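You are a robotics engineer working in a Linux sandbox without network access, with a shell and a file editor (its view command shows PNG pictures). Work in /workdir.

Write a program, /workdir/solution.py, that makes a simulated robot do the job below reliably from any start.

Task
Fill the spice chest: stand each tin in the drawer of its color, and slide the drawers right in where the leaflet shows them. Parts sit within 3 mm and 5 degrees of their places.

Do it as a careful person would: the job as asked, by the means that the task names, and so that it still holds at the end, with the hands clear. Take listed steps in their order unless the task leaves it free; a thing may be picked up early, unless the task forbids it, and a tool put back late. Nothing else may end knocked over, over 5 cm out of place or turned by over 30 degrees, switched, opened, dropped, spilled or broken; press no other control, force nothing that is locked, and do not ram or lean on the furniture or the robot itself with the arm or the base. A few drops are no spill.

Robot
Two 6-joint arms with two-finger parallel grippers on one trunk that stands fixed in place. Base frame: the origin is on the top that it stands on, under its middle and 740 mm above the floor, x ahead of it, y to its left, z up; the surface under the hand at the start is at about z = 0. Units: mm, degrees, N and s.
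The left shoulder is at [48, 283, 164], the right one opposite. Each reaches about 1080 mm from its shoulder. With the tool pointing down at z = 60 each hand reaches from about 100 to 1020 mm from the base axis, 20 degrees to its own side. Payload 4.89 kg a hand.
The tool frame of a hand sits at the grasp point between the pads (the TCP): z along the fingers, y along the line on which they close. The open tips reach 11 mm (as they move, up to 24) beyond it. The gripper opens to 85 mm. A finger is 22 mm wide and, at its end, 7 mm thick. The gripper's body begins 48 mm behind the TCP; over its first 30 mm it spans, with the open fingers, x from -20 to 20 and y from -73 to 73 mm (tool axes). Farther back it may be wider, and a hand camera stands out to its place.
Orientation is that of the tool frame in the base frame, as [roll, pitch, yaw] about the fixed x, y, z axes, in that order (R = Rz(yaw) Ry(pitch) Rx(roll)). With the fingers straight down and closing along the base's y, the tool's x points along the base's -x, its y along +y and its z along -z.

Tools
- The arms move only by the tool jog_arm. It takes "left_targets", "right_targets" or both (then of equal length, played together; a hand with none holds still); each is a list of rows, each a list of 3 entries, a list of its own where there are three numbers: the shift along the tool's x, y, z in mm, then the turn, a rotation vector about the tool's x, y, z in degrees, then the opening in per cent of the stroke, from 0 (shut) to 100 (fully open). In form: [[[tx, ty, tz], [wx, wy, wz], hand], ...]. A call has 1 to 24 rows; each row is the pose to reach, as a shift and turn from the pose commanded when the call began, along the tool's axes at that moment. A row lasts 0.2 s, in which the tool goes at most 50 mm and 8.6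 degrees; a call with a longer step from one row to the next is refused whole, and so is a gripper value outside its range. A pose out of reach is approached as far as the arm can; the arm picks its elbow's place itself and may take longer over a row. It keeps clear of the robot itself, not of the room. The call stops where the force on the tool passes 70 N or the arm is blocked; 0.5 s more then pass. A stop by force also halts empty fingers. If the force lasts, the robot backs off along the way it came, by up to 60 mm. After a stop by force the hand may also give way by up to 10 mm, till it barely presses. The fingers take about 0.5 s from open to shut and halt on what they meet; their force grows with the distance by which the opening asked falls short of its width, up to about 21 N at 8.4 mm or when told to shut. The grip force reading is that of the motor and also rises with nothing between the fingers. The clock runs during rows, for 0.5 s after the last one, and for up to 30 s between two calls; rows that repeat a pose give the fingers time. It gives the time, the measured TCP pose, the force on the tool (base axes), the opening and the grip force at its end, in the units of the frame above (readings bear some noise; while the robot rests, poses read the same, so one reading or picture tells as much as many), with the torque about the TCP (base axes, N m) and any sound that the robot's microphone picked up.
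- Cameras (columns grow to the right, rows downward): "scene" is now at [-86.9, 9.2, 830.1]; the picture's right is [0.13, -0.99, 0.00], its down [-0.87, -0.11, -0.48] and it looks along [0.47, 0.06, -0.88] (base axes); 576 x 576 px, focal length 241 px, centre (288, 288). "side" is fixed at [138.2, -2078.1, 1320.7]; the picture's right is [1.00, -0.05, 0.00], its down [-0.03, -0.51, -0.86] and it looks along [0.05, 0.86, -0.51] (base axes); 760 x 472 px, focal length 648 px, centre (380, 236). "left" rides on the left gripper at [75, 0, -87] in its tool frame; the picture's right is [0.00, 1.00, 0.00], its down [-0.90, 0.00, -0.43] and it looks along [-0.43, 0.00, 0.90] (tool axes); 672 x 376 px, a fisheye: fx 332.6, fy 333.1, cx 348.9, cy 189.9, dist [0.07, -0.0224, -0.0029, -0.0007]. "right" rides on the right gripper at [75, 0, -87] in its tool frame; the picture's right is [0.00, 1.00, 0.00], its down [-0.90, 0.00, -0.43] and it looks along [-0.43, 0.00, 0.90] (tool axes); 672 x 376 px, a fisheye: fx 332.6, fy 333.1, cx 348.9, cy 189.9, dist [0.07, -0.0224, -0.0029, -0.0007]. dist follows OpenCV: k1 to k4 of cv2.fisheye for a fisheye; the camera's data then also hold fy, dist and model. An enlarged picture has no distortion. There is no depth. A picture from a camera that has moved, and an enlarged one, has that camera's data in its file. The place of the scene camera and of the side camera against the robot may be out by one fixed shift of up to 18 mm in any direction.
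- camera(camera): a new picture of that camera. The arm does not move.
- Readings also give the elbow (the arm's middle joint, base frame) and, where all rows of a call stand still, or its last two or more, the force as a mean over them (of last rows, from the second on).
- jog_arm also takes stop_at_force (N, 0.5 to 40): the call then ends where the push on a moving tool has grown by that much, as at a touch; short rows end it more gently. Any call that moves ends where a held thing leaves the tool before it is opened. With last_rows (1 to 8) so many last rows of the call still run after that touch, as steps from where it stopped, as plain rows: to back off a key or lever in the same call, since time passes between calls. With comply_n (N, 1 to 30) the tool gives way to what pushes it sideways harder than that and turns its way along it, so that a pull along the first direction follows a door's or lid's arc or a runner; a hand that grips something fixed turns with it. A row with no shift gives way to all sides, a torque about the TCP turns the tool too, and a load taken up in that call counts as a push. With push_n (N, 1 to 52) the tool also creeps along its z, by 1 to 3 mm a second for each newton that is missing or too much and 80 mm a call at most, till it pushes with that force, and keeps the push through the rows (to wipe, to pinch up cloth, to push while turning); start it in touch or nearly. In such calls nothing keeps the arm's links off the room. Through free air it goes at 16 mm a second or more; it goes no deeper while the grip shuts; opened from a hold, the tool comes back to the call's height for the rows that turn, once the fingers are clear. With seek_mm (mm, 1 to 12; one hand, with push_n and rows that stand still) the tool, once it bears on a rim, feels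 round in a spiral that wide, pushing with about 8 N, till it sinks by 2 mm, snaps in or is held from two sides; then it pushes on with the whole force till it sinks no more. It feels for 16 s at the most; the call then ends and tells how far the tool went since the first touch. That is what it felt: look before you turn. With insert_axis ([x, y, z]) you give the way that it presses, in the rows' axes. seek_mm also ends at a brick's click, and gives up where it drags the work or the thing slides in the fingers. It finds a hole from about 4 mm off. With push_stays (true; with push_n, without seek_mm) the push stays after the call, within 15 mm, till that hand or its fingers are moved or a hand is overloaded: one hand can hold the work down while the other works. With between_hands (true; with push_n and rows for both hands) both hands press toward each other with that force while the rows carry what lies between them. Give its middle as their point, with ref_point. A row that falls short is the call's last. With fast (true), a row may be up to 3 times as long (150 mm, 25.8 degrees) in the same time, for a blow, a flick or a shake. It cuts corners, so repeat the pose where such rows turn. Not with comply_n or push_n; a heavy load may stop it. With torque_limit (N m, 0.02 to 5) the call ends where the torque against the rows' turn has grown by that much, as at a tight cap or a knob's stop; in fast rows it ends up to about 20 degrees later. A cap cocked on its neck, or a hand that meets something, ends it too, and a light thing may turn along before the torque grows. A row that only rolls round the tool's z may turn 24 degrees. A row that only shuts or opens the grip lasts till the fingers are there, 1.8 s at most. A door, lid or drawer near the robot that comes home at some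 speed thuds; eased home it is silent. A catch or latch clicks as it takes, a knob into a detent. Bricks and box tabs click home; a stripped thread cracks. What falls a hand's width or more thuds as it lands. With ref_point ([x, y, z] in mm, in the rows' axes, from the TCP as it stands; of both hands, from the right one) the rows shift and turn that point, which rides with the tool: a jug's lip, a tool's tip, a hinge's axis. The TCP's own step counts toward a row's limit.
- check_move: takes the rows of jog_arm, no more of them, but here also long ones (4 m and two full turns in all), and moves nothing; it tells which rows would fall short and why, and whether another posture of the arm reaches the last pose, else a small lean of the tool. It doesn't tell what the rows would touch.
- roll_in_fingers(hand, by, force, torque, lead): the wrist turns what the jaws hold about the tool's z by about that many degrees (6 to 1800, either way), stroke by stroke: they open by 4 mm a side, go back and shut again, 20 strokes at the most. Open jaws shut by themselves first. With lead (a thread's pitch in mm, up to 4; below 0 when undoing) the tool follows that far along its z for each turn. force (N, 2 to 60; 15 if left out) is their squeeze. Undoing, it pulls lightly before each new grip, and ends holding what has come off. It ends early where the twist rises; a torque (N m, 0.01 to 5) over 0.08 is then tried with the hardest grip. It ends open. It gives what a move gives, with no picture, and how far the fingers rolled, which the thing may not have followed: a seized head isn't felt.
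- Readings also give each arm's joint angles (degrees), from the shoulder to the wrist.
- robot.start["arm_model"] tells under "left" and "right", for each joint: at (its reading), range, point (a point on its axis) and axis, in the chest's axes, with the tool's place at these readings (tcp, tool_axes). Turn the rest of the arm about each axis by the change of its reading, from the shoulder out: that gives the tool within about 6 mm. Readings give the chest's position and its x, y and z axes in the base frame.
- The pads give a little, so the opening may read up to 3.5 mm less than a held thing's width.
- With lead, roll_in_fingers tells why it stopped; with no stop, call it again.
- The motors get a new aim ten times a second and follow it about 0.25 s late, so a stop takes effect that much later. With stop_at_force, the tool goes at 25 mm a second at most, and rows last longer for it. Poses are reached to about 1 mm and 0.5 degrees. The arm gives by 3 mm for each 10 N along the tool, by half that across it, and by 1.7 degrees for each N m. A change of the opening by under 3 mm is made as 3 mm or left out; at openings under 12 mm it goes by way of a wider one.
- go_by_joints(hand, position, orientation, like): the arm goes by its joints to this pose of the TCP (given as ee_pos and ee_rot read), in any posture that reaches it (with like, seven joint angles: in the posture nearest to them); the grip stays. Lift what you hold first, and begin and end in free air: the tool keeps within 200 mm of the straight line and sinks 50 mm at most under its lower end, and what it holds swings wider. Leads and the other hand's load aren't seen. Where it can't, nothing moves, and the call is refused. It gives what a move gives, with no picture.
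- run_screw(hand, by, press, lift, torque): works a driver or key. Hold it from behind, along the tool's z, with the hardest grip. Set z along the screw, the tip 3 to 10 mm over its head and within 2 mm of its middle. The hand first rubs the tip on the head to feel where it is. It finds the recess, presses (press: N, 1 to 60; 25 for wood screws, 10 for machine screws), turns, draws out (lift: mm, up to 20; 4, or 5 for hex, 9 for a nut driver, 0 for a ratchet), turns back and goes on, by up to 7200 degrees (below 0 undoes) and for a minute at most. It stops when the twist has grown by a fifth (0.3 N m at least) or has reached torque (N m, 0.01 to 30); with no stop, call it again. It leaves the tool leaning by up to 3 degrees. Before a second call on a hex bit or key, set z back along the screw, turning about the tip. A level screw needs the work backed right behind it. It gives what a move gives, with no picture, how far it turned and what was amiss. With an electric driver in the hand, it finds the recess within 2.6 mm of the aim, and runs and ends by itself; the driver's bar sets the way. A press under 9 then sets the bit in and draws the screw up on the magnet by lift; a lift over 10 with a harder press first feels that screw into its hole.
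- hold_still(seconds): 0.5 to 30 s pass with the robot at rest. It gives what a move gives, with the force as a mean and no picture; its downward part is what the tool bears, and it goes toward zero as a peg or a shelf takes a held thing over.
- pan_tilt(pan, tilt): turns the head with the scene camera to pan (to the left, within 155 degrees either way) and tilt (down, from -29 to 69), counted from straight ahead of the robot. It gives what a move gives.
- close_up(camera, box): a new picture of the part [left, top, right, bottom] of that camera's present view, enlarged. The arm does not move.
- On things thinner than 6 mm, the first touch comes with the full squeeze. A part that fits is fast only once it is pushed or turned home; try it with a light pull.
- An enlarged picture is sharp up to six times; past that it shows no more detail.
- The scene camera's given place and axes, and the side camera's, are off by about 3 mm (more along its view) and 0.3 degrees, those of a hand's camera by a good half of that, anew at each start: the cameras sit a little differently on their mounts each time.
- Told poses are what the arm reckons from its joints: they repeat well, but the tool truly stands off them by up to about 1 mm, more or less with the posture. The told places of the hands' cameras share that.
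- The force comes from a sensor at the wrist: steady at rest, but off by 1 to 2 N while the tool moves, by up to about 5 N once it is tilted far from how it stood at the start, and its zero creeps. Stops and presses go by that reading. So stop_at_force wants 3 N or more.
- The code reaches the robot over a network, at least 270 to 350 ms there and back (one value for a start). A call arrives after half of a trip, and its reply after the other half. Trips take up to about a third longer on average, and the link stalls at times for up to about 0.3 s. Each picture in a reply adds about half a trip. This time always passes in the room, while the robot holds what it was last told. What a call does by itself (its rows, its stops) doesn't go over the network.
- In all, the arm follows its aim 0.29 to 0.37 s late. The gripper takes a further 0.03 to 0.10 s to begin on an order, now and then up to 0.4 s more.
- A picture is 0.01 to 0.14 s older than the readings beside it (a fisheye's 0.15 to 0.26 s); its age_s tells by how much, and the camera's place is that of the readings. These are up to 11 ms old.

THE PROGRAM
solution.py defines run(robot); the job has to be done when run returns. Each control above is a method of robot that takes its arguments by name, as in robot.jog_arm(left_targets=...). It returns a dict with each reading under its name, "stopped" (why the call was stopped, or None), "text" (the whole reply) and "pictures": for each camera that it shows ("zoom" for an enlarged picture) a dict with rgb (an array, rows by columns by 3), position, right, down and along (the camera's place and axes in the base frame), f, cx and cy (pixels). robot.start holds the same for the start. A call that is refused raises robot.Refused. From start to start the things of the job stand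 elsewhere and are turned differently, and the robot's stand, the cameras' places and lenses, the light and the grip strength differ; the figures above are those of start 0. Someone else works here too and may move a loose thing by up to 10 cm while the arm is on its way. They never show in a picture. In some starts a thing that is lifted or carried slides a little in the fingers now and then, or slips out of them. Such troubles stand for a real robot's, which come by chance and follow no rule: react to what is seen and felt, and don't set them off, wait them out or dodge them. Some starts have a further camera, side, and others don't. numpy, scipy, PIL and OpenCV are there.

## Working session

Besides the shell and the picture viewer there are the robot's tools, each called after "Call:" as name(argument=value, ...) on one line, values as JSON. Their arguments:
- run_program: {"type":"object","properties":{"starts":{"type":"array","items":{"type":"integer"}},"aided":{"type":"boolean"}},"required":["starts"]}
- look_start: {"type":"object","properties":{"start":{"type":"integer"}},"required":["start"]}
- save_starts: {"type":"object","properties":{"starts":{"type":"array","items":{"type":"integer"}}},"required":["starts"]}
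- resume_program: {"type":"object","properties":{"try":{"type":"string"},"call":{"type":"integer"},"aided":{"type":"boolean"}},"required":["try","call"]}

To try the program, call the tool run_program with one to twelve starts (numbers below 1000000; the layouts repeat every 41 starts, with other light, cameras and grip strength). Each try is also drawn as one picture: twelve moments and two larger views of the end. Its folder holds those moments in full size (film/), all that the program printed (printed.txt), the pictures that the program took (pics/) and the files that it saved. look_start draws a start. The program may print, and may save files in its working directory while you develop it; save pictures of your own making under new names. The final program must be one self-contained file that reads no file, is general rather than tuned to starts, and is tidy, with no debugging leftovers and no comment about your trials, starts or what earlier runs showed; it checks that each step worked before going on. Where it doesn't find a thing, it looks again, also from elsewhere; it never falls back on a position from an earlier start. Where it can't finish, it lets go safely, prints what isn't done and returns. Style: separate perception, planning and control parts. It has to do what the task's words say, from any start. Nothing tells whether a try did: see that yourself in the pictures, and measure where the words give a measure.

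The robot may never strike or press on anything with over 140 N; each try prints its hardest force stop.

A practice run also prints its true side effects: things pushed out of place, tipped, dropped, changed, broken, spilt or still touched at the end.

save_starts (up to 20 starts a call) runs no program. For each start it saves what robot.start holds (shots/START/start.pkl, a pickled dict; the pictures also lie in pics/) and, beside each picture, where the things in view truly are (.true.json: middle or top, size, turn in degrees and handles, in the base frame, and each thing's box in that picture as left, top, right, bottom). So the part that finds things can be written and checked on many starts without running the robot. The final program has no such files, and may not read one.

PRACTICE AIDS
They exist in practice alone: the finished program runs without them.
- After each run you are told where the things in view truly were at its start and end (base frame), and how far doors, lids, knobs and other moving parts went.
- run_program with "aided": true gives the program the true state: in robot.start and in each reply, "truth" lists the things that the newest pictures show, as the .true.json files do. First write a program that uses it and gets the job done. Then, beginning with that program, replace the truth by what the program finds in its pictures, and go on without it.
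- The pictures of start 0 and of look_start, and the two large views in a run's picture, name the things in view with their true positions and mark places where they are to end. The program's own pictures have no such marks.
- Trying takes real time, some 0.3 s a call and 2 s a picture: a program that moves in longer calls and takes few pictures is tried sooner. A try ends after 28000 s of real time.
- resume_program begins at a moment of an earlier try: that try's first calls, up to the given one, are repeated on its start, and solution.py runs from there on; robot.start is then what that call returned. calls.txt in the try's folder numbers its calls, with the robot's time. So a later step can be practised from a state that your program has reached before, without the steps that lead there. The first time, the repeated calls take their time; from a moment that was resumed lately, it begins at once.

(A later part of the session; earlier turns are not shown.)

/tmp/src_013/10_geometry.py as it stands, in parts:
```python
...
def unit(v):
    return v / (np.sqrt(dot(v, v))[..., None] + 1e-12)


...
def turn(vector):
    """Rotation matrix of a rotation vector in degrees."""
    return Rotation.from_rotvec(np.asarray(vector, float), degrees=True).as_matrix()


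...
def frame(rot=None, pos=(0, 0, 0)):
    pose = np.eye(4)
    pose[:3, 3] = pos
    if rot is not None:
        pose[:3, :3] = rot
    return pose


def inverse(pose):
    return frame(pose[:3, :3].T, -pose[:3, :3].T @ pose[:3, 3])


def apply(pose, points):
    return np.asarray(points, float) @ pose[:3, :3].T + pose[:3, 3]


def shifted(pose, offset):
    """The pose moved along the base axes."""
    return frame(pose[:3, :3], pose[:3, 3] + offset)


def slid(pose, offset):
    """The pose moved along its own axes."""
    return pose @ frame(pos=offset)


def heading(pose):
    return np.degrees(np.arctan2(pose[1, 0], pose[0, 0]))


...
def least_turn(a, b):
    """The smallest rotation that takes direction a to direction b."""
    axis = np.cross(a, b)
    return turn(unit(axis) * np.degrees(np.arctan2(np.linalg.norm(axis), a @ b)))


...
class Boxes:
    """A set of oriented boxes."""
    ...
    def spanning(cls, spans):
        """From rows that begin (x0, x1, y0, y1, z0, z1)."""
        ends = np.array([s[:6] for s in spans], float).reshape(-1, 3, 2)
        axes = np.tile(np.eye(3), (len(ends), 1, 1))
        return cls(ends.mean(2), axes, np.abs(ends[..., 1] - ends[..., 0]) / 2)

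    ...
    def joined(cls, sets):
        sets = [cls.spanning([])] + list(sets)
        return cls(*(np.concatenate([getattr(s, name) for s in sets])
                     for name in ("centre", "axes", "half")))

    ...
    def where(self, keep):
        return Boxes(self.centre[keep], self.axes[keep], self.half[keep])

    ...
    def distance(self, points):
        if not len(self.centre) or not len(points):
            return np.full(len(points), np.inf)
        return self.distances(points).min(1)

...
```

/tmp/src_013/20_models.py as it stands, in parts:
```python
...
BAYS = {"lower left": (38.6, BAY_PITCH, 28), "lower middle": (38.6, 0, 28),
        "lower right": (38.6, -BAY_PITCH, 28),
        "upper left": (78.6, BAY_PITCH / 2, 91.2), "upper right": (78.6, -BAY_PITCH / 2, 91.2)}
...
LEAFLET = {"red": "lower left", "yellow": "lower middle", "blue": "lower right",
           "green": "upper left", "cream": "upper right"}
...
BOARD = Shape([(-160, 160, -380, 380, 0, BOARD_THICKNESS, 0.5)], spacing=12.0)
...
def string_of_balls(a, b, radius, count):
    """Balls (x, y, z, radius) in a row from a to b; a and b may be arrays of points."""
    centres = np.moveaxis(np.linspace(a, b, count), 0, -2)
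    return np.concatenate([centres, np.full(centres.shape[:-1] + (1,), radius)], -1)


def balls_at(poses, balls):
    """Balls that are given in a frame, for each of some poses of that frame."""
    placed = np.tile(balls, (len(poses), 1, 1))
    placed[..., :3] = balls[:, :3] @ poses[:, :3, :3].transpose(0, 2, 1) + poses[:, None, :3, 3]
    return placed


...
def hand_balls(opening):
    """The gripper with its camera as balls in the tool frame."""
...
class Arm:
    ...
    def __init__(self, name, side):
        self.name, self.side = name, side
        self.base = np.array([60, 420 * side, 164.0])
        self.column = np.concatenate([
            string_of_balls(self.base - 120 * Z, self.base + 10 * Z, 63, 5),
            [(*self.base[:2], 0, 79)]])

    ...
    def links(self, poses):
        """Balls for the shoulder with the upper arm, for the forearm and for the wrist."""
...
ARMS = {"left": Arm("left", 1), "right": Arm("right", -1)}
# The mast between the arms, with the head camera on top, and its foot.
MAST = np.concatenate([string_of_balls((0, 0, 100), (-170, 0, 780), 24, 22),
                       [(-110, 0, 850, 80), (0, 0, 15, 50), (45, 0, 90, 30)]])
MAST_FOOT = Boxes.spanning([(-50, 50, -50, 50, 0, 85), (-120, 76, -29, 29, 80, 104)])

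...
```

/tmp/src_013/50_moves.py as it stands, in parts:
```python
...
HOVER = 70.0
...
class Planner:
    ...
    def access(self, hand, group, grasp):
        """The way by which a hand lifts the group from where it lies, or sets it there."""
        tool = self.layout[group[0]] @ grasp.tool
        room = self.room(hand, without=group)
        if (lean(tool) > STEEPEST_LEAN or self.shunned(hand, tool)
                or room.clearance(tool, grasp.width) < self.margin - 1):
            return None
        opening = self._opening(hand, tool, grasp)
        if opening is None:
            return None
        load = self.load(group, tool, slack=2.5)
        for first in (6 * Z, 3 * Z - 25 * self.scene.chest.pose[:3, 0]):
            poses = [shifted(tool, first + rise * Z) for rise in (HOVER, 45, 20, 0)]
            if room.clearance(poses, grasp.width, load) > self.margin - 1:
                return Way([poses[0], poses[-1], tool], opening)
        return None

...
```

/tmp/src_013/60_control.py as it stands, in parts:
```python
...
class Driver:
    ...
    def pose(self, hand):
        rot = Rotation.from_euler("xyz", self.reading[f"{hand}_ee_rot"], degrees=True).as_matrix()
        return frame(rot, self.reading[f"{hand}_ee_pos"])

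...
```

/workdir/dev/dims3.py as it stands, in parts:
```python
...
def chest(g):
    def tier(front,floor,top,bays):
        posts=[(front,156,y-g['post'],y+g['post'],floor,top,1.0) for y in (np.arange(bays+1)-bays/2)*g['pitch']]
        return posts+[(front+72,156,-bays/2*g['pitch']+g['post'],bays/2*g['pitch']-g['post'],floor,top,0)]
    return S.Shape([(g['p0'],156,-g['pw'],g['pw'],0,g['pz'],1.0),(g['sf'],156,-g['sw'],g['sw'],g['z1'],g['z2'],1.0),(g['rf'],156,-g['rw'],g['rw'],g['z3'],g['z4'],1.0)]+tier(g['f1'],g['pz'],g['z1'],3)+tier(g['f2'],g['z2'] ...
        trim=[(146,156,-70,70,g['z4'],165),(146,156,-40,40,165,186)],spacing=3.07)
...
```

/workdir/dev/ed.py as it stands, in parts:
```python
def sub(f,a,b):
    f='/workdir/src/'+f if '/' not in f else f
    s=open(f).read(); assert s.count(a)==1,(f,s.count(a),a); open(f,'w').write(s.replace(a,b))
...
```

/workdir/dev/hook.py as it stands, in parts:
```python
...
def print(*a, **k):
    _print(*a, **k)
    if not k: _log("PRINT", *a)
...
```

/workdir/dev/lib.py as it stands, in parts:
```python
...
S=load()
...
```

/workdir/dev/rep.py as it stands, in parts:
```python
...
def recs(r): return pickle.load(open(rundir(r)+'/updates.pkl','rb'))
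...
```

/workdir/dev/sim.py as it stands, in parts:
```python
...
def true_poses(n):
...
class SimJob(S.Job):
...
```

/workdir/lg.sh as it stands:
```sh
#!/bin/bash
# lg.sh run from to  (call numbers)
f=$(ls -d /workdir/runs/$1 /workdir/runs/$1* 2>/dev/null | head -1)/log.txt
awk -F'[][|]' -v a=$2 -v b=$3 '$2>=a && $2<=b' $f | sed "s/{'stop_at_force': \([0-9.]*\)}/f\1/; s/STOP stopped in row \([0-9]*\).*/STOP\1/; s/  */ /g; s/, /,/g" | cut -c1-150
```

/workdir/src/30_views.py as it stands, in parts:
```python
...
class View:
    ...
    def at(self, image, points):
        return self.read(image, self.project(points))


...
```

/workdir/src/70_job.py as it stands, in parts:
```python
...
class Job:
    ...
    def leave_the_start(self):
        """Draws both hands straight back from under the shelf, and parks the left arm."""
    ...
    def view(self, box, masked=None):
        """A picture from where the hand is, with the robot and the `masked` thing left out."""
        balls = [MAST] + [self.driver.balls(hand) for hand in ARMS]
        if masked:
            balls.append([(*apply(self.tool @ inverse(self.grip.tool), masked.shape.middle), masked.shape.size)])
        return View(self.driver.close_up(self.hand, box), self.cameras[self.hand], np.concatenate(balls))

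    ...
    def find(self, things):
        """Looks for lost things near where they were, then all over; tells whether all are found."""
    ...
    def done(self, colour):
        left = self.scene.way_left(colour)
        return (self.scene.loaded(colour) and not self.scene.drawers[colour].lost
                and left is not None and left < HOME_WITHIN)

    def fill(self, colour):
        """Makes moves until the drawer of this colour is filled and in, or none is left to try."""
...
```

```bash
cd /workdir; cat dev/sim.py dev/hook.py dev/pfit.py dev/probe.py; sed -n 1,60p dev/rep.py
```

```text
"offline run of the job: kinematic robot, perfect perception"
import sys,time; sys.path.insert(0,'/workdir/dev')
from lib import *
from fake import Fake
from why import why
def true_poses(n):
    T=truth_things(shot(n)[1]); o={}
    for k,(sh,p,t) in T.items():
        if t:
            c=S.apply(p,sh.middle)
            if t>80: R=p[:3,:3]@S.turn(90*S.X)
            else:
                b=T['board','board'][1]; d=c-b[:3,3]
                ax=-S.Y if 160-abs(d[0])<380-abs(d[1]) else -np.sign(d[1])*S.X
                R=S.turn(t*ax)@p[:3,:3]
            p=S.frame(R,c-R@sh.middle)
            B=S.BOARD.boxes.at(T['board','board'][1]); p=S.shifted(p,10*S.Z)
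            while min(B.distance(S.apply(p,sh.skin)).min(),S.apply(p,sh.skin)[:,2].min())>0: p=S.shifted(p,-.2*S.Z)
        o[k]=p
    return o
class SimJob(S.Job):
    def __init__(s,n,poses=None):
        s.fake=Fake(n); super().__init__(s.fake); s.T=poses or true_poses(n); s.log=[]; s.pics=0
        jog=s.fake.jog_arm; so=s.driver.set_opening; s.worst=99; s.want=0
        s.true_room=S.surroundings(s.T['chest','wood'][:3,3]*(1,1,0))
        def jog2(**k):
            r=jog(**k); r['stopped']=None
            for h in S.ARMS:
                if h+'_targets' in k and k[h+'_targets'][-1][2]==0: r[h+'_gripper_width']=s.want
            return r
        s.fake.jog_arm=jog2
    def view(s,box,masked=None):
        s.pics+=1; s.cameras[s.hand].board_tone=0
        return types.SimpleNamespace(tool=s.tool)
    def fetch(s,m):
        s.want=m.grasp.width; return super().fetch(m)
    def push_home(s,m):
        s.want=0; return super().push_home(m)
    def make(s,m):
        if isinstance(m,S.Push): s.log.append('P'+m.hand[0])
        else:
            k={None:'stage',s.scene.chest:'ins'}.get(m.anchor,'seat')
            odd=m.grasp.cost>1 or S.lean(m.target@m.grasp.tool)>1
            s.log.append(f"{k}:{m.thing.colour[0]}{m.thing.name.split()[1][0]}{m.hand[0].upper()}"+(f"(w{m.grasp.width:.0f},c{m.grasp.cost:.0f},l{S.lean(m.target@m.grasp.tool):.0f})" if odd else ''))
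        super().make(m)
    def go_all(s):
        sc=s.scene
        def update(views,focus=()):
            for th in sc.things:
                if th.pose is None: th.pose=s.T['board' if th is sc.board else 'chest' if th is sc.chest else th.name.split()[1],th.colour]
                th.lost=False
            sc.room_origin=s.T['chest','wood'][:3,3]*(1,1,0)
        sc.update=update; s.run()
if __name__=='__main__':
    S.MOVES_PER_COLOUR=9; S.OVERSHOOT=0; S.ROUNDS=1
    seen=set()
    def pr(*a):
        if (n,a) not in seen: seen.add((n,a)); print('  ',n,*a)
    S.print=pr
    for n in map(int,sys.argv[1:]):
        t0=time.time(); j=SimJob(n)
        try: j.go_all()
        except S.Trouble as e: print(n,'TROUBLE',e)
        print(n,'OK' if j.scene.chest.pose is not None and all(j.done(c) for c in S.LEAFLET) else 'FAIL',round(time.time()-t0),'s calls',j.fake.calls,'pics',j.pics,' '.join(x for x in j.log if x[0]!='P' and not(x[:3] in('ins','sea') and x[-1] in 'RL'))[:150],flush=True)


# ---- dev hook ----
import pickle as _pk, time as _tm, traceback as _tb
_L = open("log.txt", "w", buffering=1); _U = []; _st = {"n": 0, "truth": {}, "job": None, "calls": 0}
_NAMES = {"cinnamon tin": "red tin", "ginger tin": "yellow tin", "cloves tin": "blue tin", "nutmeg tin": "green tin",
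          "allspice tin": "cream tin", "spice chest": "chest"}
def _log(*a): print(f"[{_st['calls']}|{_st['job'].driver.reading.get('time_s', 0):.0f}]", *a, file=_L)
def _r(v, k=1): return np.round(np.asarray(v, float), k).tolist()
_print = print
def print(*a, **k):
    _print(*a, **k)
    if not k: _log("PRINT", *a)
def _wrap(cls, name):
    def deco(f):
        old = getattr(cls, name); setattr(cls, name, lambda self, *a, **k: f(old, self, *a, **k))
    return deco
@_wrap(Job, "__init__")
def _(old, self, robot): old(self, robot); _st["job"] = self
@_wrap(Driver, "close_up")
def _(old, self, hand, box):
    r = self.robot.close_up(camera=hand, box=[int(v) for v in box]); _st["calls"] += 1
    t = r.get("truth") or []
    if isinstance(t, dict): t = t.get("things", [])
    for x in t: _st["truth"][_NAMES.get(x["name"], x["name"].replace(" spice", ""))] = x
    return r["pictures"]["zoom"]
@_wrap(Driver, "_jog")
def _(old, self, hand, poses, **g):
    s = old(self, hand, poses, **g); _st["calls"] += 1
    p = self.pose(hand); e = (p - poses[-1])[:3, 3]
    t = self.reading.get("text", "")
    for ln in t.splitlines():
        if "sound" in ln.lower() or "microphone" in ln.lower() or "heard" in ln.lower(): _log("SOUND", ln[:150])
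    _log("   jog", hand[0], len(poses), _r(p[:3, 3]), "err", _r(e), round(float(apart(p, poses[-1])[1]), 1), "op", self.reading[hand + "_gripper_width"],
         "F", _r(self.force(hand)), g or "", ("STOP " + str(s)[:90]) if s else "")
    return s
@_wrap(View, "__init__")
def _(old, self, picture, camera, balls):
    old(self, picture, camera, balls)
    self.rec = dict(k=_st["n"], pic={k: v for k, v in picture.items() if k != "rgb"}, balls=balls.astype(np.float32)); _st["n"] += 1
def _state(sc): return {t.name: (t.pose, t.lost) for t in sc.things}
@_wrap(Scene, "update")
def _(old, self, views, focus=()):
    before, t0, c = _state(self), _tm.process_time(), views[0].camera
    rec = dict(views=[v.rec for v in views], cam=(c.mount, c.offset, c.board_tone), before=before, held=self.held and self.held.name,
               origin=self.room_origin, focus=[f.name for f in focus if f], truth=dict(_st["truth"]), call=_st["calls"])
    _st["q"] = {}
    old(self, views, focus)
    rec["after"] = _state(self); _U.append(rec); _pk.dump(_U, open("updates.pkl", "wb"))
    _log(f"LOOK #{len(_U) - 1} {_tm.process_time() - t0:.1f}s held={rec['held']}")
    for t in self.things[1:]:
        b = before[t.name]; x = _st["truth"].get(t.name); s = ""
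        if t.pose is not None and x:
            dy = (heading(t.pose) - x["yaw"] - 90 + 90) % 180 - 90
            s = f"err {_r(t.middle - x['centre'])} yaw {dy:.1f} tilt {tilt(t.pose):.1f}/{x['tilt']}"
        moved = t.pose is not None and b[0] is not None and not close(t.pose, b[0], 0.01, 0.01)
        if t in focus or t.lost != b[1] or t.lost or (moved and not close(t.pose, b[0], 3, 3)):
            d = f"d {_r(t.middle - apply(b[0], t.shape.middle))} {apart(t.pose, b[0])[1]:.1f}" if moved else ""
            _log("     ", t.name, "LOST" if t.lost else "", f"q{_st['q'].get(t.name, -1):.2f}", "" if t.pose is None else _r(t.middle, 0), d, s)
    _st["truth"] = {}
@_wrap(Scene, "_follow")
def _(old, self, part, *a, **k):
    q = old(self, part, *a, **k); _st["q"][part.name] = q; return q
@_wrap(Job, "make")
def _(old, self, m):
    if isinstance(m, Push): _log("MOVE push", m.thing.name, m.hand)
    else: _log("MOVE", m.thing.name, m.hand, "->", m.anchor.name if m.anchor else _r(m.goal[:3, 3], 0), f"w{m.grasp.width} c{m.grasp.cost} lean {lean(m.target @ m.grasp.tool):.0f}")
    return old(self, m)
import sys,re,collections; sys.path.insert(0,'/workdir/dev')
from lib import *
D=pickle.load(open('/workdir/runs/016_start1/probe.pkl','rb'))
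def parse(d):
    t=d['text']
    if 'every row is in reach' in t: return 'ok',d['T']
    m=re.search(r'fall short: row ([\d, ]+) \(row (\d+): (.*?); short by ([\d.]+) mm',t)
    if not m or int(m[2])!=d['n']: return 'skip',None
    leg=S.Leg(d['A'],d['T']); return m[3],leg.at(max(0,1-float(m[4])/leg.length))[0]
for d in D: d['kind'],d['B']=parse(d)
if __name__=='__main__':
    print(collections.Counter(d['kind'] for d in D))
    print([d['text'][:150] for d in D if d['kind']=='skip'][:4])
    G=collections.defaultdict(list)
    for d in D:
        if d['kind']=='skip': continue
        arm=S.ARMS[d['hand']]; o=S.ARMS[S.OTHER[d['hand']]]; T=d['B'][None]
        up,fo,wr=arm.links(T); hb=S.hand_balls(68); hand=S.balls_at(T,hb)
        oup,ofo,owr=o.links(d['other'][None])
        mine=dict(fingers=hand[:,hb[:,2]>-62],body=hand[:,(hb[:,2]<=-62)&(hb[:,2]>-130)&(np.abs(hb[:,0])<40)],cam=hand[:,hb[:,0]>=40],plug=hand[:,hb[:,0]<=-40],flange=hand[:,hb[:,2]<=-130],wr=wr,fo=fo,up=up)
        obs=dict(mast=S.MAST[None,:22],mfoot=S.MAST[None,23:],ocol=o.column[None],osh=oup[:,:3],oup=oup[:,3:],col=arm.column[None],sh=up[:,:3],upp=up[:,3:],fore=fo[:,:-3])
        g={(a,b):S.FreeRoom._between(x,y) for a,x in mine.items() for b,y in obs.items() if not(a in('fo','up') and b in('col','sh','upp','fore')) and not(a=='wr' and b=='fore')}
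        for a,x in mine.items(): g[a,'box']=(S.MAST_FOOT.distance(x[0,:,:3])-x[0,:,3]).min()
        k=min(g,key=g.get); G[k,d['kind']=='ok'].append(g[k])
    for (k,ok),v in sorted(G.items(),key=lambda x:(x[0][0][1],x[0][0][0],x[0][1])):
        if len(v)>3: print(k,'OK  ' if ok else 'edge',len(v),np.percentile(v,[0,10,50,90,100]).round(0))

def run(robot):
    import pickle, time
    job = Job(robot); job.leave_the_start(); job.find([])
    d = job.driver; rs = np.random.RandomState(1); out = []
    for hand in ("right", "left"):
        job.use(hand); arm = ARMS[hand]
        job.travel(pointing_down(280, 0, 330)); d.set_opening(hand, 68)
        other = d.balls(OTHER[hand]); room = FreeRoom(arm, NOTHING, NOTHING, other); here = d.pose(hand)
        t0 = time.time(); n = 0
        while n < 900 and time.time() - t0 < 400:
            p = np.array([rs.uniform(30, 230), rs.uniform(-520, 520) if rs.rand() < .7 else rs.uniform(-110, 110), rs.uniform(15, 70) if rs.rand() < .7 else rs.uniform(70, 160)])
            ln = 0 if rs.rand() < .25 else rs.uniform(0, 52)
            T = frame(turn(ln * (turn(rs.uniform(0, 360) * Z) @ X)) @ pointing_down(0, 0, 0, rs.uniform(0, 360))[:3, :3], p)
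            g = room.gaps(T, 68)[1]
            if not -45 < g < 5: continue
            A = shifted(T, np.array([rs.uniform(0, 90), rs.uniform(-50, 50), rs.uniform(0, 120)]))
            if room.gaps(A, 68)[1] < 25: continue
            j = arm.joints([here, A]); spin = arm.side * (np.diff(j[:, 5]) - np.diff(j[:, 0]))[0]
            a, b = here[:3, 3], A[:3, 3]
            path = Leg.through(here, A, np.array([a, a, (b[0] + 40, b[1], 250), b, b]), spin)
            ps = np.concatenate([leg.sampled(150, 60)[1:] for leg in path])
            if room.gaps(np.concatenate([leg.sampled(40, 20) for leg in path]), 68)[1] < 12: continue
            if not arm.reaches(Leg(A, T).sampled(10, 5)).all(): continue
            back = inverse(here)
            rows = [[s[:3, 3].tolist(), turn_vector(s[:3, :3]).tolist(), 80.0] for s in back @ np.concatenate([ps, T[None]])]
            try: r = robot.check_move(**{f"{hand}_targets": rows})["text"]
            except robot.Refused as e: r = "REFUSED " + str(e)
            out.append(dict(hand=hand, A=A, T=T, n=len(rows), text=r, other=d.pose(OTHER[hand]))); n += 1
        pickle.dump(out, open("probe.pkl", "wb")); print(hand, n, time.time() - t0)
"replay of recorded scene updates"
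import sys; sys.path.insert(0,'/workdir/dev')
from lib import *
import functools,time
@functools.cache
def rundir(r): return sorted(glob.glob(f'/workdir/runs/{r}*'))[0] if r[0]!='/' else r
@functools.cache
def recs(r): return pickle.load(open(rundir(r)+'/updates.pkl','rb'))
@functools.cache
def zooms(r): return sorted(glob.glob(rundir(r)+'/pics/*_zoom.png'),key=lambda p:int(p.split('/')[-1].split('_')[0]))
def scene_of(state,rec):
    sc=S.Scene(); sc.by={t.name:t for t in sc.things}
    for n,(p,l) in state.items(): sc.by[n].pose,sc.by[n].lost=p,l
    sc.held=sc.by.get(rec['held']); sc.room_origin=rec['origin']; return sc
def get(r,i):
    rec=recs(r)[i]; cam=S.Camera(*rec['cam'])
    V=[S.View(dict(v['pic'],rgb=cv2.imread(zooms(r)[v['k']])[...,::-1]),cam,v['balls'].astype(float)) for v in rec['views']]
    sc=scene_of(rec['before'],rec); return V,sc,[sc.by[n] for n in rec['focus']],rec
def overlay(view,sc,things=None,k=1):
    im=canvas(view,k)
    for t in things or sc.things[1:]:
        if t.pose is not None and not t.lost and view.may_show(t.middle,t.shape.size): draw(im,view,t.shape,t.pose,sc.company(t.colour,[t]).screens,k=k)
    return im
def crop(view,im,pt,mm,size=440):
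    k=im.shape[1]/view.open.shape[1]; c=(view.project(pt)+.5)*k; r=int(mm/view.pixel_size(pt)*k)
    return cv2.resize(cv2.getRectSubPix(im,(2*r,2*r),tuple(map(float,c))),(size,size),interpolation=cv2.INTER_AREA)
def err(t,rec):
    x=rec['truth'].get(t.name)
    if not x or t.pose is None: return None
    return np.array([*(t.middle-x['centre']),(S.heading(t.pose)-x['yaw'])%180-90,S.tilt(t.pose)-x['tilt']])
if __name__=='__main__':
    r=sys.argv[1]; ims=[]
    for a in sys.argv[2:]:
        V,sc,f,rec=get(r,int(a.rstrip('brn')))
        if a[-1]=='r': sc.update(V,f)
        elif a[-1]!='b': sc=scene_of(rec['after'],rec)
        for v in V:
            im=canvas(v) if a[-1]=='n' else overlay(v,sc); cv2.putText(im,a,(5,20),0,.6,(255,255,255)); ims.append(cv2.copyMakeBorder(im,0,672-im.shape[0],0,672-im.shape[1],0))
    cv2.imwrite('/tmp/o.png',grid(ims,2 if len(ims)<5 else 3,None if len(ims)<5 else (500,500)))
```

```bash
cd /workdir; python3 dev/pfit.py; python3 dev/rep.py 014_start8 43 43n 42 42n; cat dev/fake.py dev/why.py; ./lg.sh 014_start8 1 10000 | tail -30
```

```text
Counter({'ok': 1168, "the arm would meet the robot's body": 308, 'skip': 250, 'the arm would meet the other arm': 74})
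['right hand would fall short: row 5, 6 (row 5: joint 6 at its end (1 is at the shoulder); short by 9.0 mm and 31.0 degrees; another posture of the arm ', 'right hand would fall short: row 5, 6 (row 5: joint 6 at its end (1 is at the shoulder); short by 6.0 mm and 28.0 degrees; no clear posture reaches th', 'right hand would fall short: row 5, 6 (row 5: joint 6 at its end (1 is at the shoulder); short by 7.0 mm and 43.0 degrees; no clear posture reaches th', 'right hand would fall short: row 4, 5, 6 (row 4: joint 6 at its end (1 is at the shoulder); short by 13.0 mm and 68.0 degrees; another posture of the ']
('body', 'box') edge 9 [-20. -19. -12.  -2.   2.]
('body', 'box') OK   133 [-20. -13.  -1.  10.  14.]
('cam', 'box') OK   93 [-25. -10.   3.  12.  14.]
('fingers', 'box') edge 54 [-23. -20. -12.  -1.   4.]
('fingers', 'box') OK   417 [-25. -12.   1.  11.  15.]
('flange', 'box') OK   4 [-20. -12.   6.   8.   9.]
('plug', 'box') OK   40 [-22. -17.   1.  10.  15.]
('fingers', 'col') edge 15 [ 8. 11. 21. 38. 43.]
('body', 'mast') OK   4 [6. 6. 6. 9. 9.]
('cam', 'mast') edge 32 [-12. -11.  -7.  -5.  -2.]
('cam', 'mast') OK   49 [-8. -5.  4. 14. 16.]
('fingers', 'mast') edge 8 [-4. -4. -3. -1. -1.]
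('fingers', 'mast') OK   15 [-5. -3.  7. 13. 15.]
('fo', 'mast') edge 7 [-0.  7. 18. 28. 29.]
('wr', 'mast') edge 32 [-20. -16.  -1.   9.  10.]
('wr', 'mast') OK   97 [-19. -10.   5.  16.  17.]
('body', 'mfoot') edge 4 [-28. -27. -22. -13. -10.]
('body', 'mfoot') OK   9 [-29. -27. -21.  -8.   1.]
('cam', 'mfoot') OK   74 [-32. -17.   1.  12.  17.]
('fingers', 'mfoot') edge 24 [-31. -30. -23. -13.  -5.]
('fingers', 'mfoot') OK   85 [-32. -25. -15.  10.  17.]
('plug', 'mfoot') OK   8 [-17. -15.  -5.   4.   8.]
('body', 'ocol') edge 20 [16. 18. 24. 34. 35.]
('body', 'ocol') OK   10 [17. 18. 25. 30. 31.]
('cam', 'ocol') edge 27 [ 0.  7. 15. 29. 39.]
('cam', 'ocol') OK   25 [ 3. 11. 19. 28. 30.]
('fingers', 'ocol') edge 37 [ 7. 13. 20. 34. 43.]
('fingers', 'ocol') OK   20 [ 9. 16. 26. 30. 31.]
('flange', 'ocol') edge 4 [10. 11. 15. 30. 35.]
('plug', 'ocol') edge 12 [ 8. 13. 15. 26. 39.]
('plug', 'ocol') OK   13 [20. 20. 26. 30. 30.]
('wr', 'ocol') edge 7 [ 6.  7. 16. 21. 22.]
('wr', 'ocol') OK   4 [21. 21. 24. 27. 28.]
('cam', 'osh') edge 5 [ 8. 10. 20. 25. 27.]
('plug', 'osh') OK   5 [20. 22. 28. 30. 31.]
('body', 'sh') edge 8 [19. 23. 26. 27. 28.]
('body', 'sh') OK   4 [18. 19. 25. 29. 30.]
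('cam', 'sh') edge 19 [-1.  5. 19. 23. 30.]
('cam', 'sh') OK   18 [10. 14. 24. 29. 30.]
('fingers', 'sh') edge 37 [ 7. 16. 23. 27. 28.]
('fingers', 'sh') OK   16 [ 5. 10. 22. 28. 30.]
import pickle,numpy as np
from scipy.spatial.transform import Rotation
class Fake:
    "kinematic stand-in that checks row limits"
    class Refused(Exception): pass
    def __init__(s,n):
        s.start=pickle.load(open(f'/workdir/shots/{n}/start.pkl','rb')); s.r=dict(s.start); s.calls=0; s.rows=0
    def jog_arm(s,**k):
        for h in('left','right'):
            rows=k.get(h+'_targets')
            if not rows: continue
            assert len(rows)<=24
            p=np.zeros(3);R=Rotation.identity()
            for t,w,o in rows:
                W=Rotation.from_rotvec(w,degrees=True)
                assert np.linalg.norm(np.array(t)-p)<=50 and np.degrees((R.inv()*W).magnitude())<=8.6,(t,p,np.degrees((R.inv()*W).magnitude()))
                p=np.array(t);R=W
            R0=Rotation.from_euler('xyz',s.r[h+'_ee_rot'],degrees=True)
            s.r=dict(s.r); s.r[h+'_ee_pos']=list(np.array(s.r[h+'_ee_pos'])+R0.apply(p)); s.r[h+'_ee_rot']=list((R0*R).as_euler('xyz',degrees=True)); s.r[h+'_gripper_width']=o*.85
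            s.rows+=len(rows)
        s.calls+=1
        return s.r
    def close_up(s,**k): return {'pictures':{'zoom':{}}}
import numpy as np
def why(S,room,T,op,load=None):
    if not room.arm.reaches(T)[0]: return 'reach '+str(room.arm.joints(T)[0].round())
    h=S.hand_balls(round(op)).copy(); h[:,:3]=S.apply(T,h[:,:3]); u,f,w=[x[0] for x in room.arm.links(T)]
    o=[]
    for n,g in (('hand',h),('upper',u),('fore',f),('wrist',w)):
        for k,B in (('thing',room.things),('fixed',room.fixed)):
            D=B.distances(g[:,:3])-g[:,3:]; i,j=np.unravel_index(D.argmin(),D.shape); o.append((D.min(),f'{n}-{k}{B.centre[j].round()}'))
        D=np.linalg.norm(g[:,None,:3]-room.robot[None,:,:3],axis=2)-g[:,3:]-room.robot[:,3]-S.ROBOT_MARGIN; i,j=np.unravel_index(D.argmin(),D.shape); o.append((D.min(),f'{n}-robot{room.robot[j,:3].round()}'))
    tip=np.concatenate([h,w[-2:]]); own=np.concatenate([u,f[:-3],room.arm.column])
    o.append((room._between(tip[None],own[None])-S.ROBOT_MARGIN,'self'))
    return ' '.join(f'{n}:{d:.0f}' for d,n in sorted(o)[:2])
[287|622] jog r 24 [375.4,69.4,139.6] err [-3.3,0.8,-0.2] 0.2 op 0.0 F [-1.3,1.0,0.3] f5 STOP24
[288|625] jog r 7 [365.7,69.1,209.3] err [0.3,-0.3,-0.3] 0.1 op 0.0 F [-0.1,0.6,0.3] 
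[289|627] jog r 2 [365.7,69.1,209.4] err [0.0,0.0,0.1] 0.1 op 84.8 F [0.1,0.6,0.4] 
[290|628] jog r 2 [383.8,68.9,220.6] err [0.1,0.3,0.4] 0.2 op 84.8 F [0.0,0.2,0.3] 
[291|628] LOOK #61 0.3s held=None
[291|628] chest q0.78 [409.0,100.0,107.0] d [0.1,-0.3,-0.0] 0.0 err [-0.2,0.1,0.0] yaw -0.0 tilt 0.0/0
[291|628] cream drawer q0.96 [430.0,68.0,134.0] d [0.3,-1.0,-0.0] 0.0 err [-0.6,-0.3,-0.3] yaw 0.0 tilt 0.0/0
[292|631] jog r 4 [309.8,100.3,203.0] err [-0.5,0.2,-1.0] 0.5 op 84.8 F [0.7,0.8,0.7] 
[293|631] LOOK #62 0.1s held=None
[293|631] red drawer q0.85 [391.0,163.0,71.0] d [1.0,0.5,-0.0] 0.2 err [-0.3,0.3,-0.5] yaw 0.2 tilt 0.0/0
[293|631] yellow drawer q0.96 [390.0,99.0,71.0] d [0.7,0.2,-0.0] 0.1 err [-0.8,0.2,-0.5] yaw -0.1 tilt 0.0/0
[293|631] blue drawer q0.94 [390.0,35.0,71.0] d [0.8,0.0,-0.0] 0.2 err [-0.9,0.3,-0.5] yaw -0.2 tilt 0.0/0
[293|631] cream drawer q0.96 [430.0,68.0,134.0] d [-0.2,0.2,0.0] 0.3 err [-0.8,-0.2,-0.3] yaw -0.3 tilt 0.0/0
[293|631] red tin q1.00 [399.0,163.0,68.0] d [1.0,0.5,-0.0] 0.2 err [0.1,0.1,0.0] yaw 0.2 tilt 0.0/0
[293|631] yellow tin q1.00 [401.0,98.0,68.0] d [0.7,0.2,-0.0] 0.1 err [0.9,-0.1,0.0] yaw -0.1 tilt 0.0/0
[293|631] blue tin q1.00 [400.0,34.0,68.0] d [0.8,0.1,-0.0] 0.2 err [1.4,-0.7,0.0] yaw -0.2 tilt 0.0/0
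[293|631] cream tin q1.00 [439.0,66.0,131.0] d [-0.3,0.1,0.0] 0.3 err [-1.5,-0.7,0.2] yaw -0.3 tilt 0.0/0
[293|631] PRINT No way was found to go on with the green drawer.
[294|634] jog r 1 [310.2,100.0,204.3] err [-0.1,-0.1,0.3] 0.3 op 84.8 F [0.3,0.2,0.1] 
[295|634] LOOK #63 0.2s held=None
[295|634] red drawer q0.84 [391.0,163.0,71.0] d [-0.2,0.0,0.0] 0.0 err [-0.5,0.3,-0.5] yaw 0.2 tilt 0.0/0
[295|634] yellow drawer q0.95 [390.0,99.0,71.0] d [-0.3,0.0,0.0] 0.1 err [-1.0,0.2,-0.5] yaw 0.0 tilt 0.0/0
[295|634] blue drawer q0.91 [390.0,35.0,71.0] d [-0.2,-0.1,0.0] 0.1 err [-1.1,0.3,-0.5] yaw -0.2 tilt 0.0/0
[295|634] cream drawer q0.94 [430.0,68.0,134.0] d [-0.2,0.0,0.0] 0.1 err [-1.1,-0.1,-0.3] yaw -0.2 tilt 0.0/0
[295|634] red tin q1.00 [399.0,163.0,68.0] d [-0.2,0.0,0.0] 0.0 err [-0.1,0.1,0.0] yaw 0.2 tilt 0.0/0
[295|634] yellow tin q1.00 [401.0,98.0,68.0] d [-0.3,0.0,0.0] 0.1 err [0.6,-0.1,0.0] yaw 0.0 tilt 0.0/0
[295|634] blue tin q1.00 [400.0,34.0,68.0] d [-0.2,-0.0,0.0] 0.1 err [1.2,-0.8,0.0] yaw -0.2 tilt 0.0/0
[295|634] cream tin q1.00 [438.0,66.0,131.0] d [-0.2,0.1,0.0] 0.1 err [-1.7,-0.7,0.2] yaw -0.2 tilt 0.0/0
[296|637] jog r 6 [250.1,99.7,344.3] err [-0.2,-0.4,0.3] 0.2 op 84.8 F [0.8,-0.3,0.1] 
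[296|637] PRINT Not done: green.
```

View /tmp/o.png

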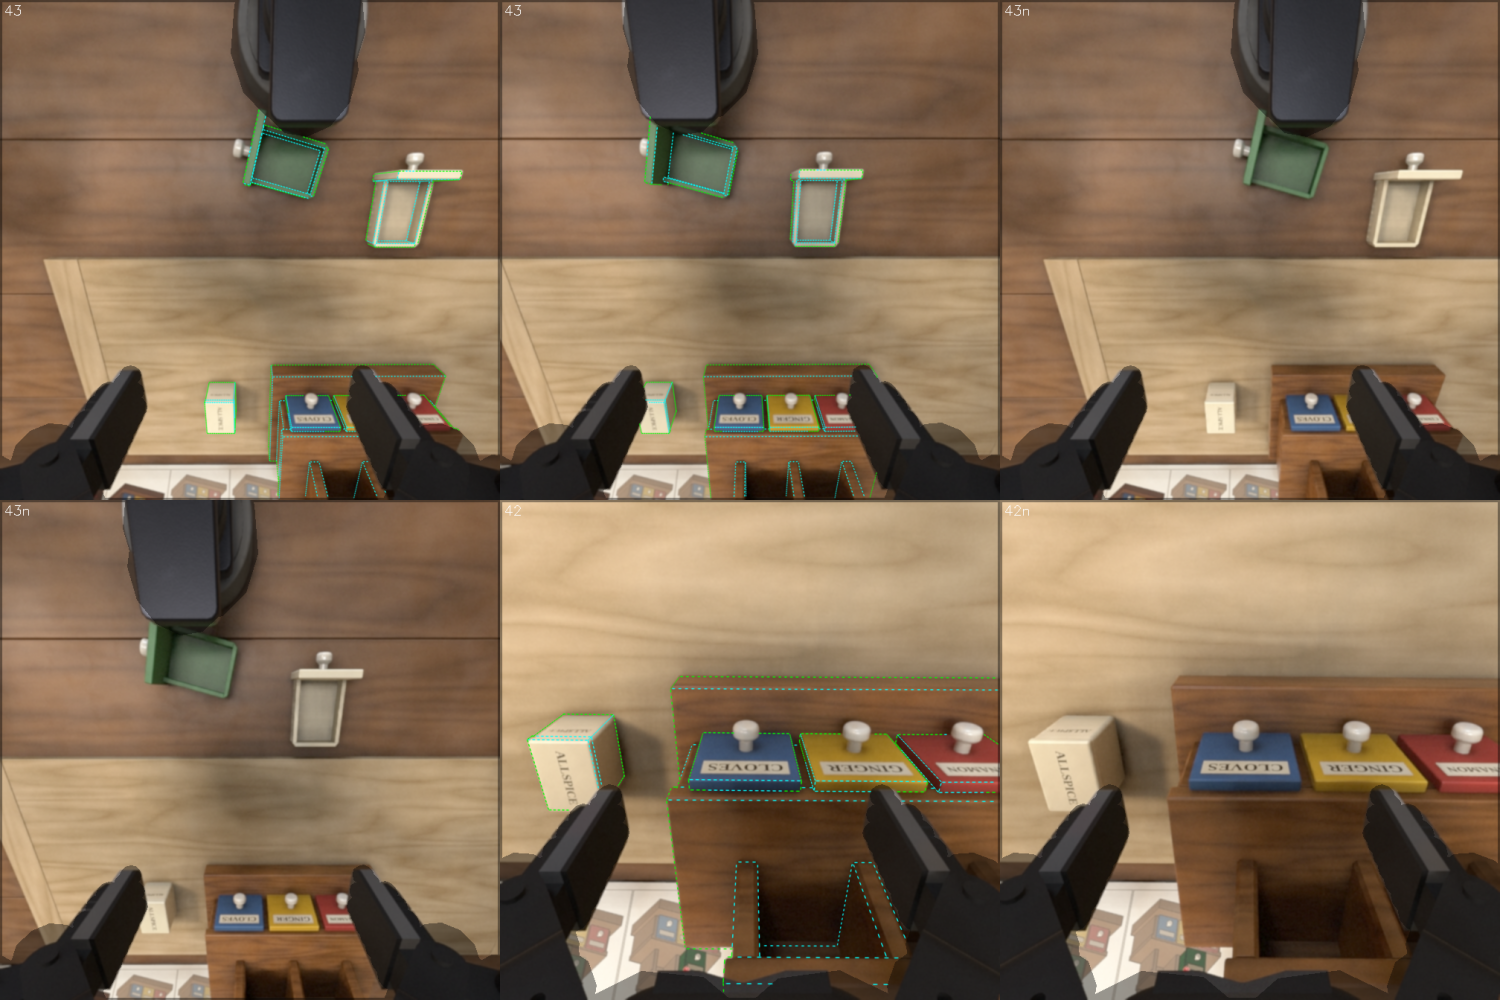

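```bash
cd /workdir; cat > /tmp/c.py <<'E'
import sys; sys.path.insert(0,'/workdir/dev')
from pfit import *
rows=[]
for d in D:
    if d['kind']=='skip': continue
    T=d['B'][None]; hb=S.hand_balls(68); hand=S.balls_at(T,hb)[0]
    arm=S.ARMS[d['hand']]; wr=arm.links(T)[2][0]
    for a in S.ARMS.values():
        B=np.concatenate([hand,wr]) if a is not arm else hand
        G=np.linalg.norm(B[:,None,:3]-a.column[None,:,:3],axis=2)-B[:,3:]-a.column[:,3]
        i,j=np.unravel_index(G.argmin(),G.shape)
        if G.min()<50: rows.append((d['kind']!='ok',G.min(),B[i,2],np.hypot(*(B[i,:2]-a.base[:2]))-B[i,3],B[i,3],np.degrees(np.arctan2(a.side*(B[i,1]-a.base[1]),B[i,0]-a.base[0])),j,a is arm,i))
R=np.array(rows,float); np.set_printoptions(suppress=True,linewidth=150)
E=R[R[:,0]==1]; print('edge: gap z radial r angle j own i'); print(E[np.argsort(-E[:,1])][:45,1:].round(0))
E=R[R[:,0]==0]; print('ok'); print(E[np.argsort(E[:,1])][:25,1:].round(0))
E
python3 /tmp/c.py
```

```text
edge: gap z radial r angle j own i
[[  50.  242.   94.   21.  -50.    4.    1.  132.]
 [  49.  147.  112.    8.  -29.    3.    1.   27.]
 [  46.  258.   76.   14.  -99.    4.    0.  128.]
 [  43.   70.  106.    3.  -52.    1.    1.    0.]
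 [  43.   72.  106.    3.  -50.    1.    0.    0.]
 [  43.   63.  105.    3.   16.    1.    1.   14.]
 [  41.   57.  106.    3.    8.    5.    1.    0.]
 [  41.  199.  102.   21.    4.    4.    1.  132.]
 [  40.   73.  103.    4.   -2.    1.    0.   38.]
 [  40.  247.   83.   41.  -28.    4.    0.  124.]
 [  39.  141.  102.   14.  -21.    3.    0.  130.]
 [  39.  122.  101.   21.  -39.    2.    0.  132.]
 [  38.   76.  101.   21.  -42.    1.    0.  132.]
 [  37.   52.  104.    3.  -49.    5.    0.   69.]
 [  37.  136.  100.    8.  -83.    3.    0.  102.]
 [  36.  122.   98.    8.  -63.    2.    0.   44.]
 [  35.  193.   97.   41.  -71.    4.    0.  125.]
 [  35.  119.   98.    8.  -32.    2.    0.   47.]
 [  34.  111.   97.    8.  -37.    2.    0.  102.]
 [  34.  128.   96.    8.  -64.    3.    0.   47.]
 [  33.   37.  106.    3.    5.    5.    1.    0.]
 [  33.   67.   95.    3.  -14.    1.    0.   55.]
 [  33.  106.   96.    8.  -37.    2.    0.  101.]
 [  33.  156.   95.   21.  -97.    3.    1.  132.]
 [  33.   54.   99.    3.  -28.    5.    1.   14.]
 [  33.  110.   96.    8.  -88.    2.    0.   85.]
 [  32.   72.   95.    3.  -87.    1.    1.    0.]
 [  31.  152.   94.    8. -103.    3.    0.   84.]
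 [  31.   97.   93.    8.  -44.    2.    0.   44.]
 [  31.  117.   93.    8.  -33.    2.    0.   47.]
 [  31.   92.   92.    4.    1.    1.    1.   38.]
 [  30.  191.   92.    8.   -5.    4.    1.  100.]
 [  30.   90.   92.    3.  -46.    1.    0.   69.]
 [  30.   82.   92.    8.  -24.    1.    0.   82.]
 [  29.  100.   92.    8.  -60.    2.    0.   82.]
 [  29.  202.   88.    8.   -1.    4.    0.   47.]
 [  29.  209.   86.    8.  -11.    4.    1.   27.]
 [  29.  271.   37.   21. -116.    4.    0.  132.]
 [  29.  139.   92.   21.    9.    3.    0.  132.]
 [  28.   94.   90.   21.   -6.    2.    0.  132.]
 [  28.  260.   51.   21. -108.    4.    0.  132.]
 [  28.  131.   90.    8.  -45.    3.    0.   85.]
 [  28.  111.   91.    8.  -25.    2.    0.   85.]
 [  27.  105.   90.    8.  -16.    2.    0.   44.]
 [  27.  105.   90.    8.  -11.    2.    0.   85.]]
ok
[[  3. 112.  66.  21. -19.   2.   0. 132.]
 [  4. 244.  34.  21.  -9.   4.   0. 132.]
 [  9. 200.  68.   8.  16.   4.   0.  44.]
 [ 10. 208.  67.  21. -53.   4.   0. 132.]
 [ 11.  24.  87.   3. -23.   5.   0.  14.]
 [ 12. 202.  70.  21. -26.   4.   0. 132.]
 [ 13. 179.  75.  21. -34.   4.   0. 132.]
 [ 13. 241.  55.  41. -43.   4.   0. 125.]
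 [ 15. 183.  77.  21.   3.   4.   0. 132.]
 [ 16. 131.  78.  21. -17.   3.   0. 132.]
 [ 16. 246.  48.  21. -15.   4.   0. 132.]
 [ 17. 183.  79.   8. -59.   4.   0.  99.]
 [ 17. 100.  79.   8. -26.   2.   0.  47.]
 [ 17. 146.  80.   3. -19.   3.   0.  14.]
 [ 18. 134.  81.   8.  -2.   3.   0.  85.]
 [ 18. 115.  81.  21. -17.   2.   0. 132.]
 [ 19. 140.  82.  21. -33.   3.   0. 132.]
 [ 19. 160.  81.  21. -62.   4.   0. 132.]
 [ 19. 101.  81.   8. -20.   2.   0. 102.]
 [ 19. 139.  82.  21. -56.   3.   0. 132.]
 [ 19. 140.  82.  21. -20.   3.   0. 132.]
 [ 20. 197.  80.  41. -33.   4.   0. 125.]
 [ 20. 166.  83.   8. -37.   4.   0.  28.]
 [ 20. 146.  83.  14. -44.   3.   0. 129.]
 [ 20. 147.  83.  14. -25.   3.   0. 128.]]
```

```bash
cd /workdir; cat > /tmp/m.py <<'E'
import sys; sys.path.insert(0,'/workdir/dev')
from rep import *
for d in sorted(glob.glob('/workdir/runs/01[1-4]_*')):
    try: R=recs(d)
    except: continue
    last={}; touched=set()
    for i,r in enumerate(R):
        if r['held']: touched|={r['held'],r['held'].split()[0]+' tin'}
        for n,x in r['truth'].items():
            if n in last and n not in touched and ('tin' in n or 'drawer' in n or 'chest' in n):
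                dd=np.subtract(x['centre'],last[n]['centre'])
                if np.linalg.norm(dd)>8: print(d[-12:],i,n,last[n]['centre'],'->',x['centre'],round(np.linalg.norm(dd)),'yaw',last[n]['yaw'],x['yaw'],'tilt',last[n]['tilt'],x['tilt'])
            last[n]=x
E
python3 /tmp/m.py
```

```text
/011_start19 1 red tin [344.0, 412.0, 36.0] -> [441.0, 408.0, 36.0] 97 yaw -4.0 -4.0 tilt 0 0
/011_start19 160 chest [409.0, 100.0, 107.0] -> [412.0, 56.0, 107.0] 44 yaw -90.0 -79.0 tilt 0 0
/013_start25 5 red drawer [162.0, -127.0, 38.0] -> [152.0, -69.0, 29.0] 60 yaw 110.0 108.0 tilt 11 0
/013_start35 16 green drawer [255.0, -30.0, 43.0] -> [250.0, -166.0, 43.0] 136 yaw 171.0 -92.0 tilt 0 0
/013_start35 28 blue drawer [199.0, -295.0, 43.0] -> [209.0, -293.0, 43.0] 10 yaw -90.0 -90.0 tilt 0 0
s/013_start4 17 yellow tin [369.0, -160.0, 36.0] -> [363.0, -251.0, 36.0] 91 yaw -90.0 -86.0 tilt 0 0
s/013_start4 19 yellow tin [363.0, -251.0, 36.0] -> [340.0, -155.0, 36.0] 99 yaw -86.0 -83.0 tilt 0 0
/014_start10 1 cream drawer [272.0, 103.0, 43.0] -> [275.0, 38.0, 43.0] 65 yaw -26.0 -19.0 tilt 0 0
/014_start11 38 green drawer [202.0, 42.0, 43.0] -> [226.0, 57.0, 43.0] 28 yaw 105.0 -51.0 tilt 0 0
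/014_start13 42 green tin [225.0, 382.0, 36.0] -> [223.0, 224.0, 36.0] 158 yaw -172.0 -136.0 tilt 0 0
/014_start15 35 blue drawer [161.0, -211.0, 36.0] -> [238.0, -154.0, 43.0] 96 yaw 19.0 -73.0 tilt 21 0
s/014_start5 10 green drawer [256.0, 19.0, 43.0] -> [260.0, 98.0, 43.0] 79 yaw 172.0 170.0 tilt 0 0
s/014_start8 5 green drawer [160.0, 2.0, 35.0] -> [90.0, -13.0, 29.0] 72 yaw -2.0 -14.0 tilt 16 0
```

```bash
cd /workdir; cp -r src /tmp/src_014; cat > /tmp/e.py <<'E'
import sys; sys.path.insert(0,'/workdir/dev')
from ed import *
sub('src/20_models.py','''string_of_balls(self.base - 120 * Z, self.base + 10 * Z, 63, 5),
            [(*self.base[:2], 0, 79)]])''','''string_of_balls(self.base - 120 * Z, self.base + 10 * Z, 74, 5),
            [(*self.base[:2], 0, 82)]])''')
sub('src/20_models.py','''MAST = np.concatenate([string_of_balls((0, 0, 100), (-170, 0, 780), 24, 22),
                       [(-110, 0, 850, 80), (0, 0, 15, 50), (45, 0, 90, 30)]])
MAST_FOOT = Boxes.spanning([(-50, 50, -50, 50, 0, 85), (-120, 76, -29, 29, 80, 104)])''','''MAST = np.concatenate([string_of_balls((0, 0, 100), (-170, 0, 780), 24, 22), [(-110, 0, 850, 80)]])
MAST_FOOT = Boxes.spanning([(-50, 50, -50, 50, 0, 85), (-120, 76, -29, 29, 80, 104)])
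MAST_FOOT_BALLS = np.array([(0, 0, 15, 50), (45, 0, 90, 30)])''')
sub('src/70_job.py','balls = [MAST] + [','balls = [MAST, MAST_FOOT_BALLS] + [')
sub('src/50_moves.py','''        for first in (6 * Z, 3 * Z - 25 * self.scene.chest.pose[:3, 0]):
            poses = [shifted(tool, first + rise * Z) for rise in (HOVER, 45, 20, 0)]
''','''        for aside in (0, -25, 30, 60):
            first = (3 if aside else 6) * Z + aside * self.scene.chest.pose[:3, 0]
            poses = [shifted(tool, first + rise * Z) for rise in (HOVER, 45, 20, 0)]
''')
E
python3 /tmp/e.py; ./build.sh
cat > dev/simr.py <<'E'
"offline: one colour with one part moved or dropped at random"
import sys,time; sys.path.insert(0,'/workdir/dev')
from sim import *
def drop_on(sh,p,others):
    p=S.shifted(p,(70-S.apply(p,sh.corners)[:,2].min())*S.Z)
    while min(others.distance(S.apply(p,sh.skin)).min(),S.apply(p,sh.skin)[:,2].min())>0.1: p=S.shifted(p,-.25*S.Z)
    return p
def case(seed,mode):
    rs=np.random.RandomState(seed); n=rs.randint(41); T=true_poses(n); cols=list(S.LEAFLET); k=rs.randint(5); col=cols[k]
    for c in cols[:k]:
        T['drawer',c]=S.slid(T['chest','wood'],S.BAYS[S.LEAFLET[c]]); T['tin',c]=T['drawer',c]@S.TIN_SEAT
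    kind=rs.choice(['tin','drawer']) if mode!='full' else 'drawer'
    SH=dict(tin=S.TIN,drawer=S.DRAWER,chest=S.CHEST,board=S.BOARD); sh=SH[kind]; p0=T[kind,col]
    board=S.BOARD.boxes.at(T['board','board'])
    oth=[(SH[a],p) for (a,c),p in T.items() if a!='board' and (a,c)!=(kind,col)]
    others=S.Boxes.joined([s.hull.at(p) for s,p in oth]+[S.MAST_FOOT.where([0])])
    for _ in range(500):
        m=S.apply(p0,sh.middle)
        if mode=='move':
            m=m+rs.uniform(50,100)*(S.turn(rs.uniform(0,360)*S.Z)@S.X); R=S.turn((S.heading(p0)+rs.uniform(-15,15))*S.Z)
        else:
            goal=S.apply(T['chest','wood'],(-50,rs.uniform(-70,70),0)) if kind=='drawer' else T['drawer',col][:3,3]
            m=m+rs.uniform(0,1)*(goal-m)+rs.randn(3)*30
            ups=[S.Z,S.Y,-S.Y,S.X,-S.X,-S.Z] if kind=='tin' else [S.Z,S.Y,-S.Y,S.unit(np.array([1,0,.45])),S.unit(np.array([.45,0,-1.]))]
            if mode=='full': ups=[S.Z,S.Y,-S.Y]
            ui=rs.randint(len(ups)); R=S.turn(rs.uniform(0,360)*S.Z)@S.least_turn(ups[ui]+1e-9*np.array([1,2,3]),S.Z)
        p=drop_on(sh,S.frame(R,m-R@sh.middle),board); sk=S.apply(p,sh.skin)
        b=(np.abs(S.apply(S.inverse(T['board','board']),sk)[:,:2])-S.BOARD.high[:2]).max(1)
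        cm=(np.abs(S.apply(S.inverse(T['board','board']),m)[:2])-S.BOARD.high[:2]).max()
        if b.min()<0<cm: continue
        if others.distance(sk).min()>4 and min(sh.hull.at(p).distance(S.apply(q,s.skin)).min() for s,q in oth)>4 and m[0]>70 and min(np.linalg.norm(sk[:,:2]-a.base[:2],axis=1).min() for a in S.ARMS.values())>80 and m[0]<T['chest','wood'][0,3]+160: break
    T[kind,col]=p
    if mode=='full': T['tin',col]=p@S.TIN_SEAT
    return n,col,kind,T,f"{kind} {col} {S.apply(p,sh.middle).round()} up {p[2,:3].round(1)} yaw {S.heading(p):.0f}"
def play(n,col,T):
    j=SimJob(n,T); sc=j.scene
    def update(views,focus=()):
        for th in sc.things:
            if th.pose is None: th.pose=T['board' if th is sc.board else 'chest' if th is sc.chest else th.name.split()[1],th.colour]
            th.lost=False
        sc.room_origin=T['chest','wood'][:3,3]*(1,1,0)
    sc.update=update; j.leave_the_start(); j.find(sc.parts); j.fill(col); return j
if __name__=='__main__':
    S.MOVES_PER_COLOUR=10; S.OVERSHOOT=0; mode=sys.argv[1]; bad=0
    for seed in map(int,sys.argv[2:]):
        msgs=[]; S.print=lambda *a: msgs.append(a[0])
        n,col,kind,T,txt=case(seed,mode); t0=time.time()
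        try: j=play(n,col,T); ok=j.done(col); log=j.log
        except S.Trouble as e: ok=False; log=[str(e)]
        bad+=not ok
        if not ok or len(log)>5 or msgs or time.time()-t0>25: print(seed,'L',n,'OK' if ok else 'FAIL',round(time.time()-t0),'s',txt,' '.join(log)[:150],list(dict.fromkeys(msgs))[:2],flush=True)
    print(mode,'bad',bad,'of',len(sys.argv)-2)
E
cat > /tmp/s8.py <<'E'
import sys; sys.path.insert(0,'/workdir/dev')
from simr import *
from rep import recs
st=recs('014_start8')[43]['after']; T={}
for k,(p,l) in st.items(): T[(k,{'board':'board','chest':'wood'}[k]) if ' ' not in k else tuple(k.split()[::-1])]=p
S.OVERSHOOT=0; t0=time.time(); j=play(8,'green',T); print(j.done('green'),j.log,time.time()-t0)
E
python3 /tmp/s8.py
```

```text
2237 solution.py
True ['stage:gdR(w7,c16,l30)', 'seat:gtR(w38,c1,l15)', 'ins:gdR', 'Pr'] 2.120328187942505
```

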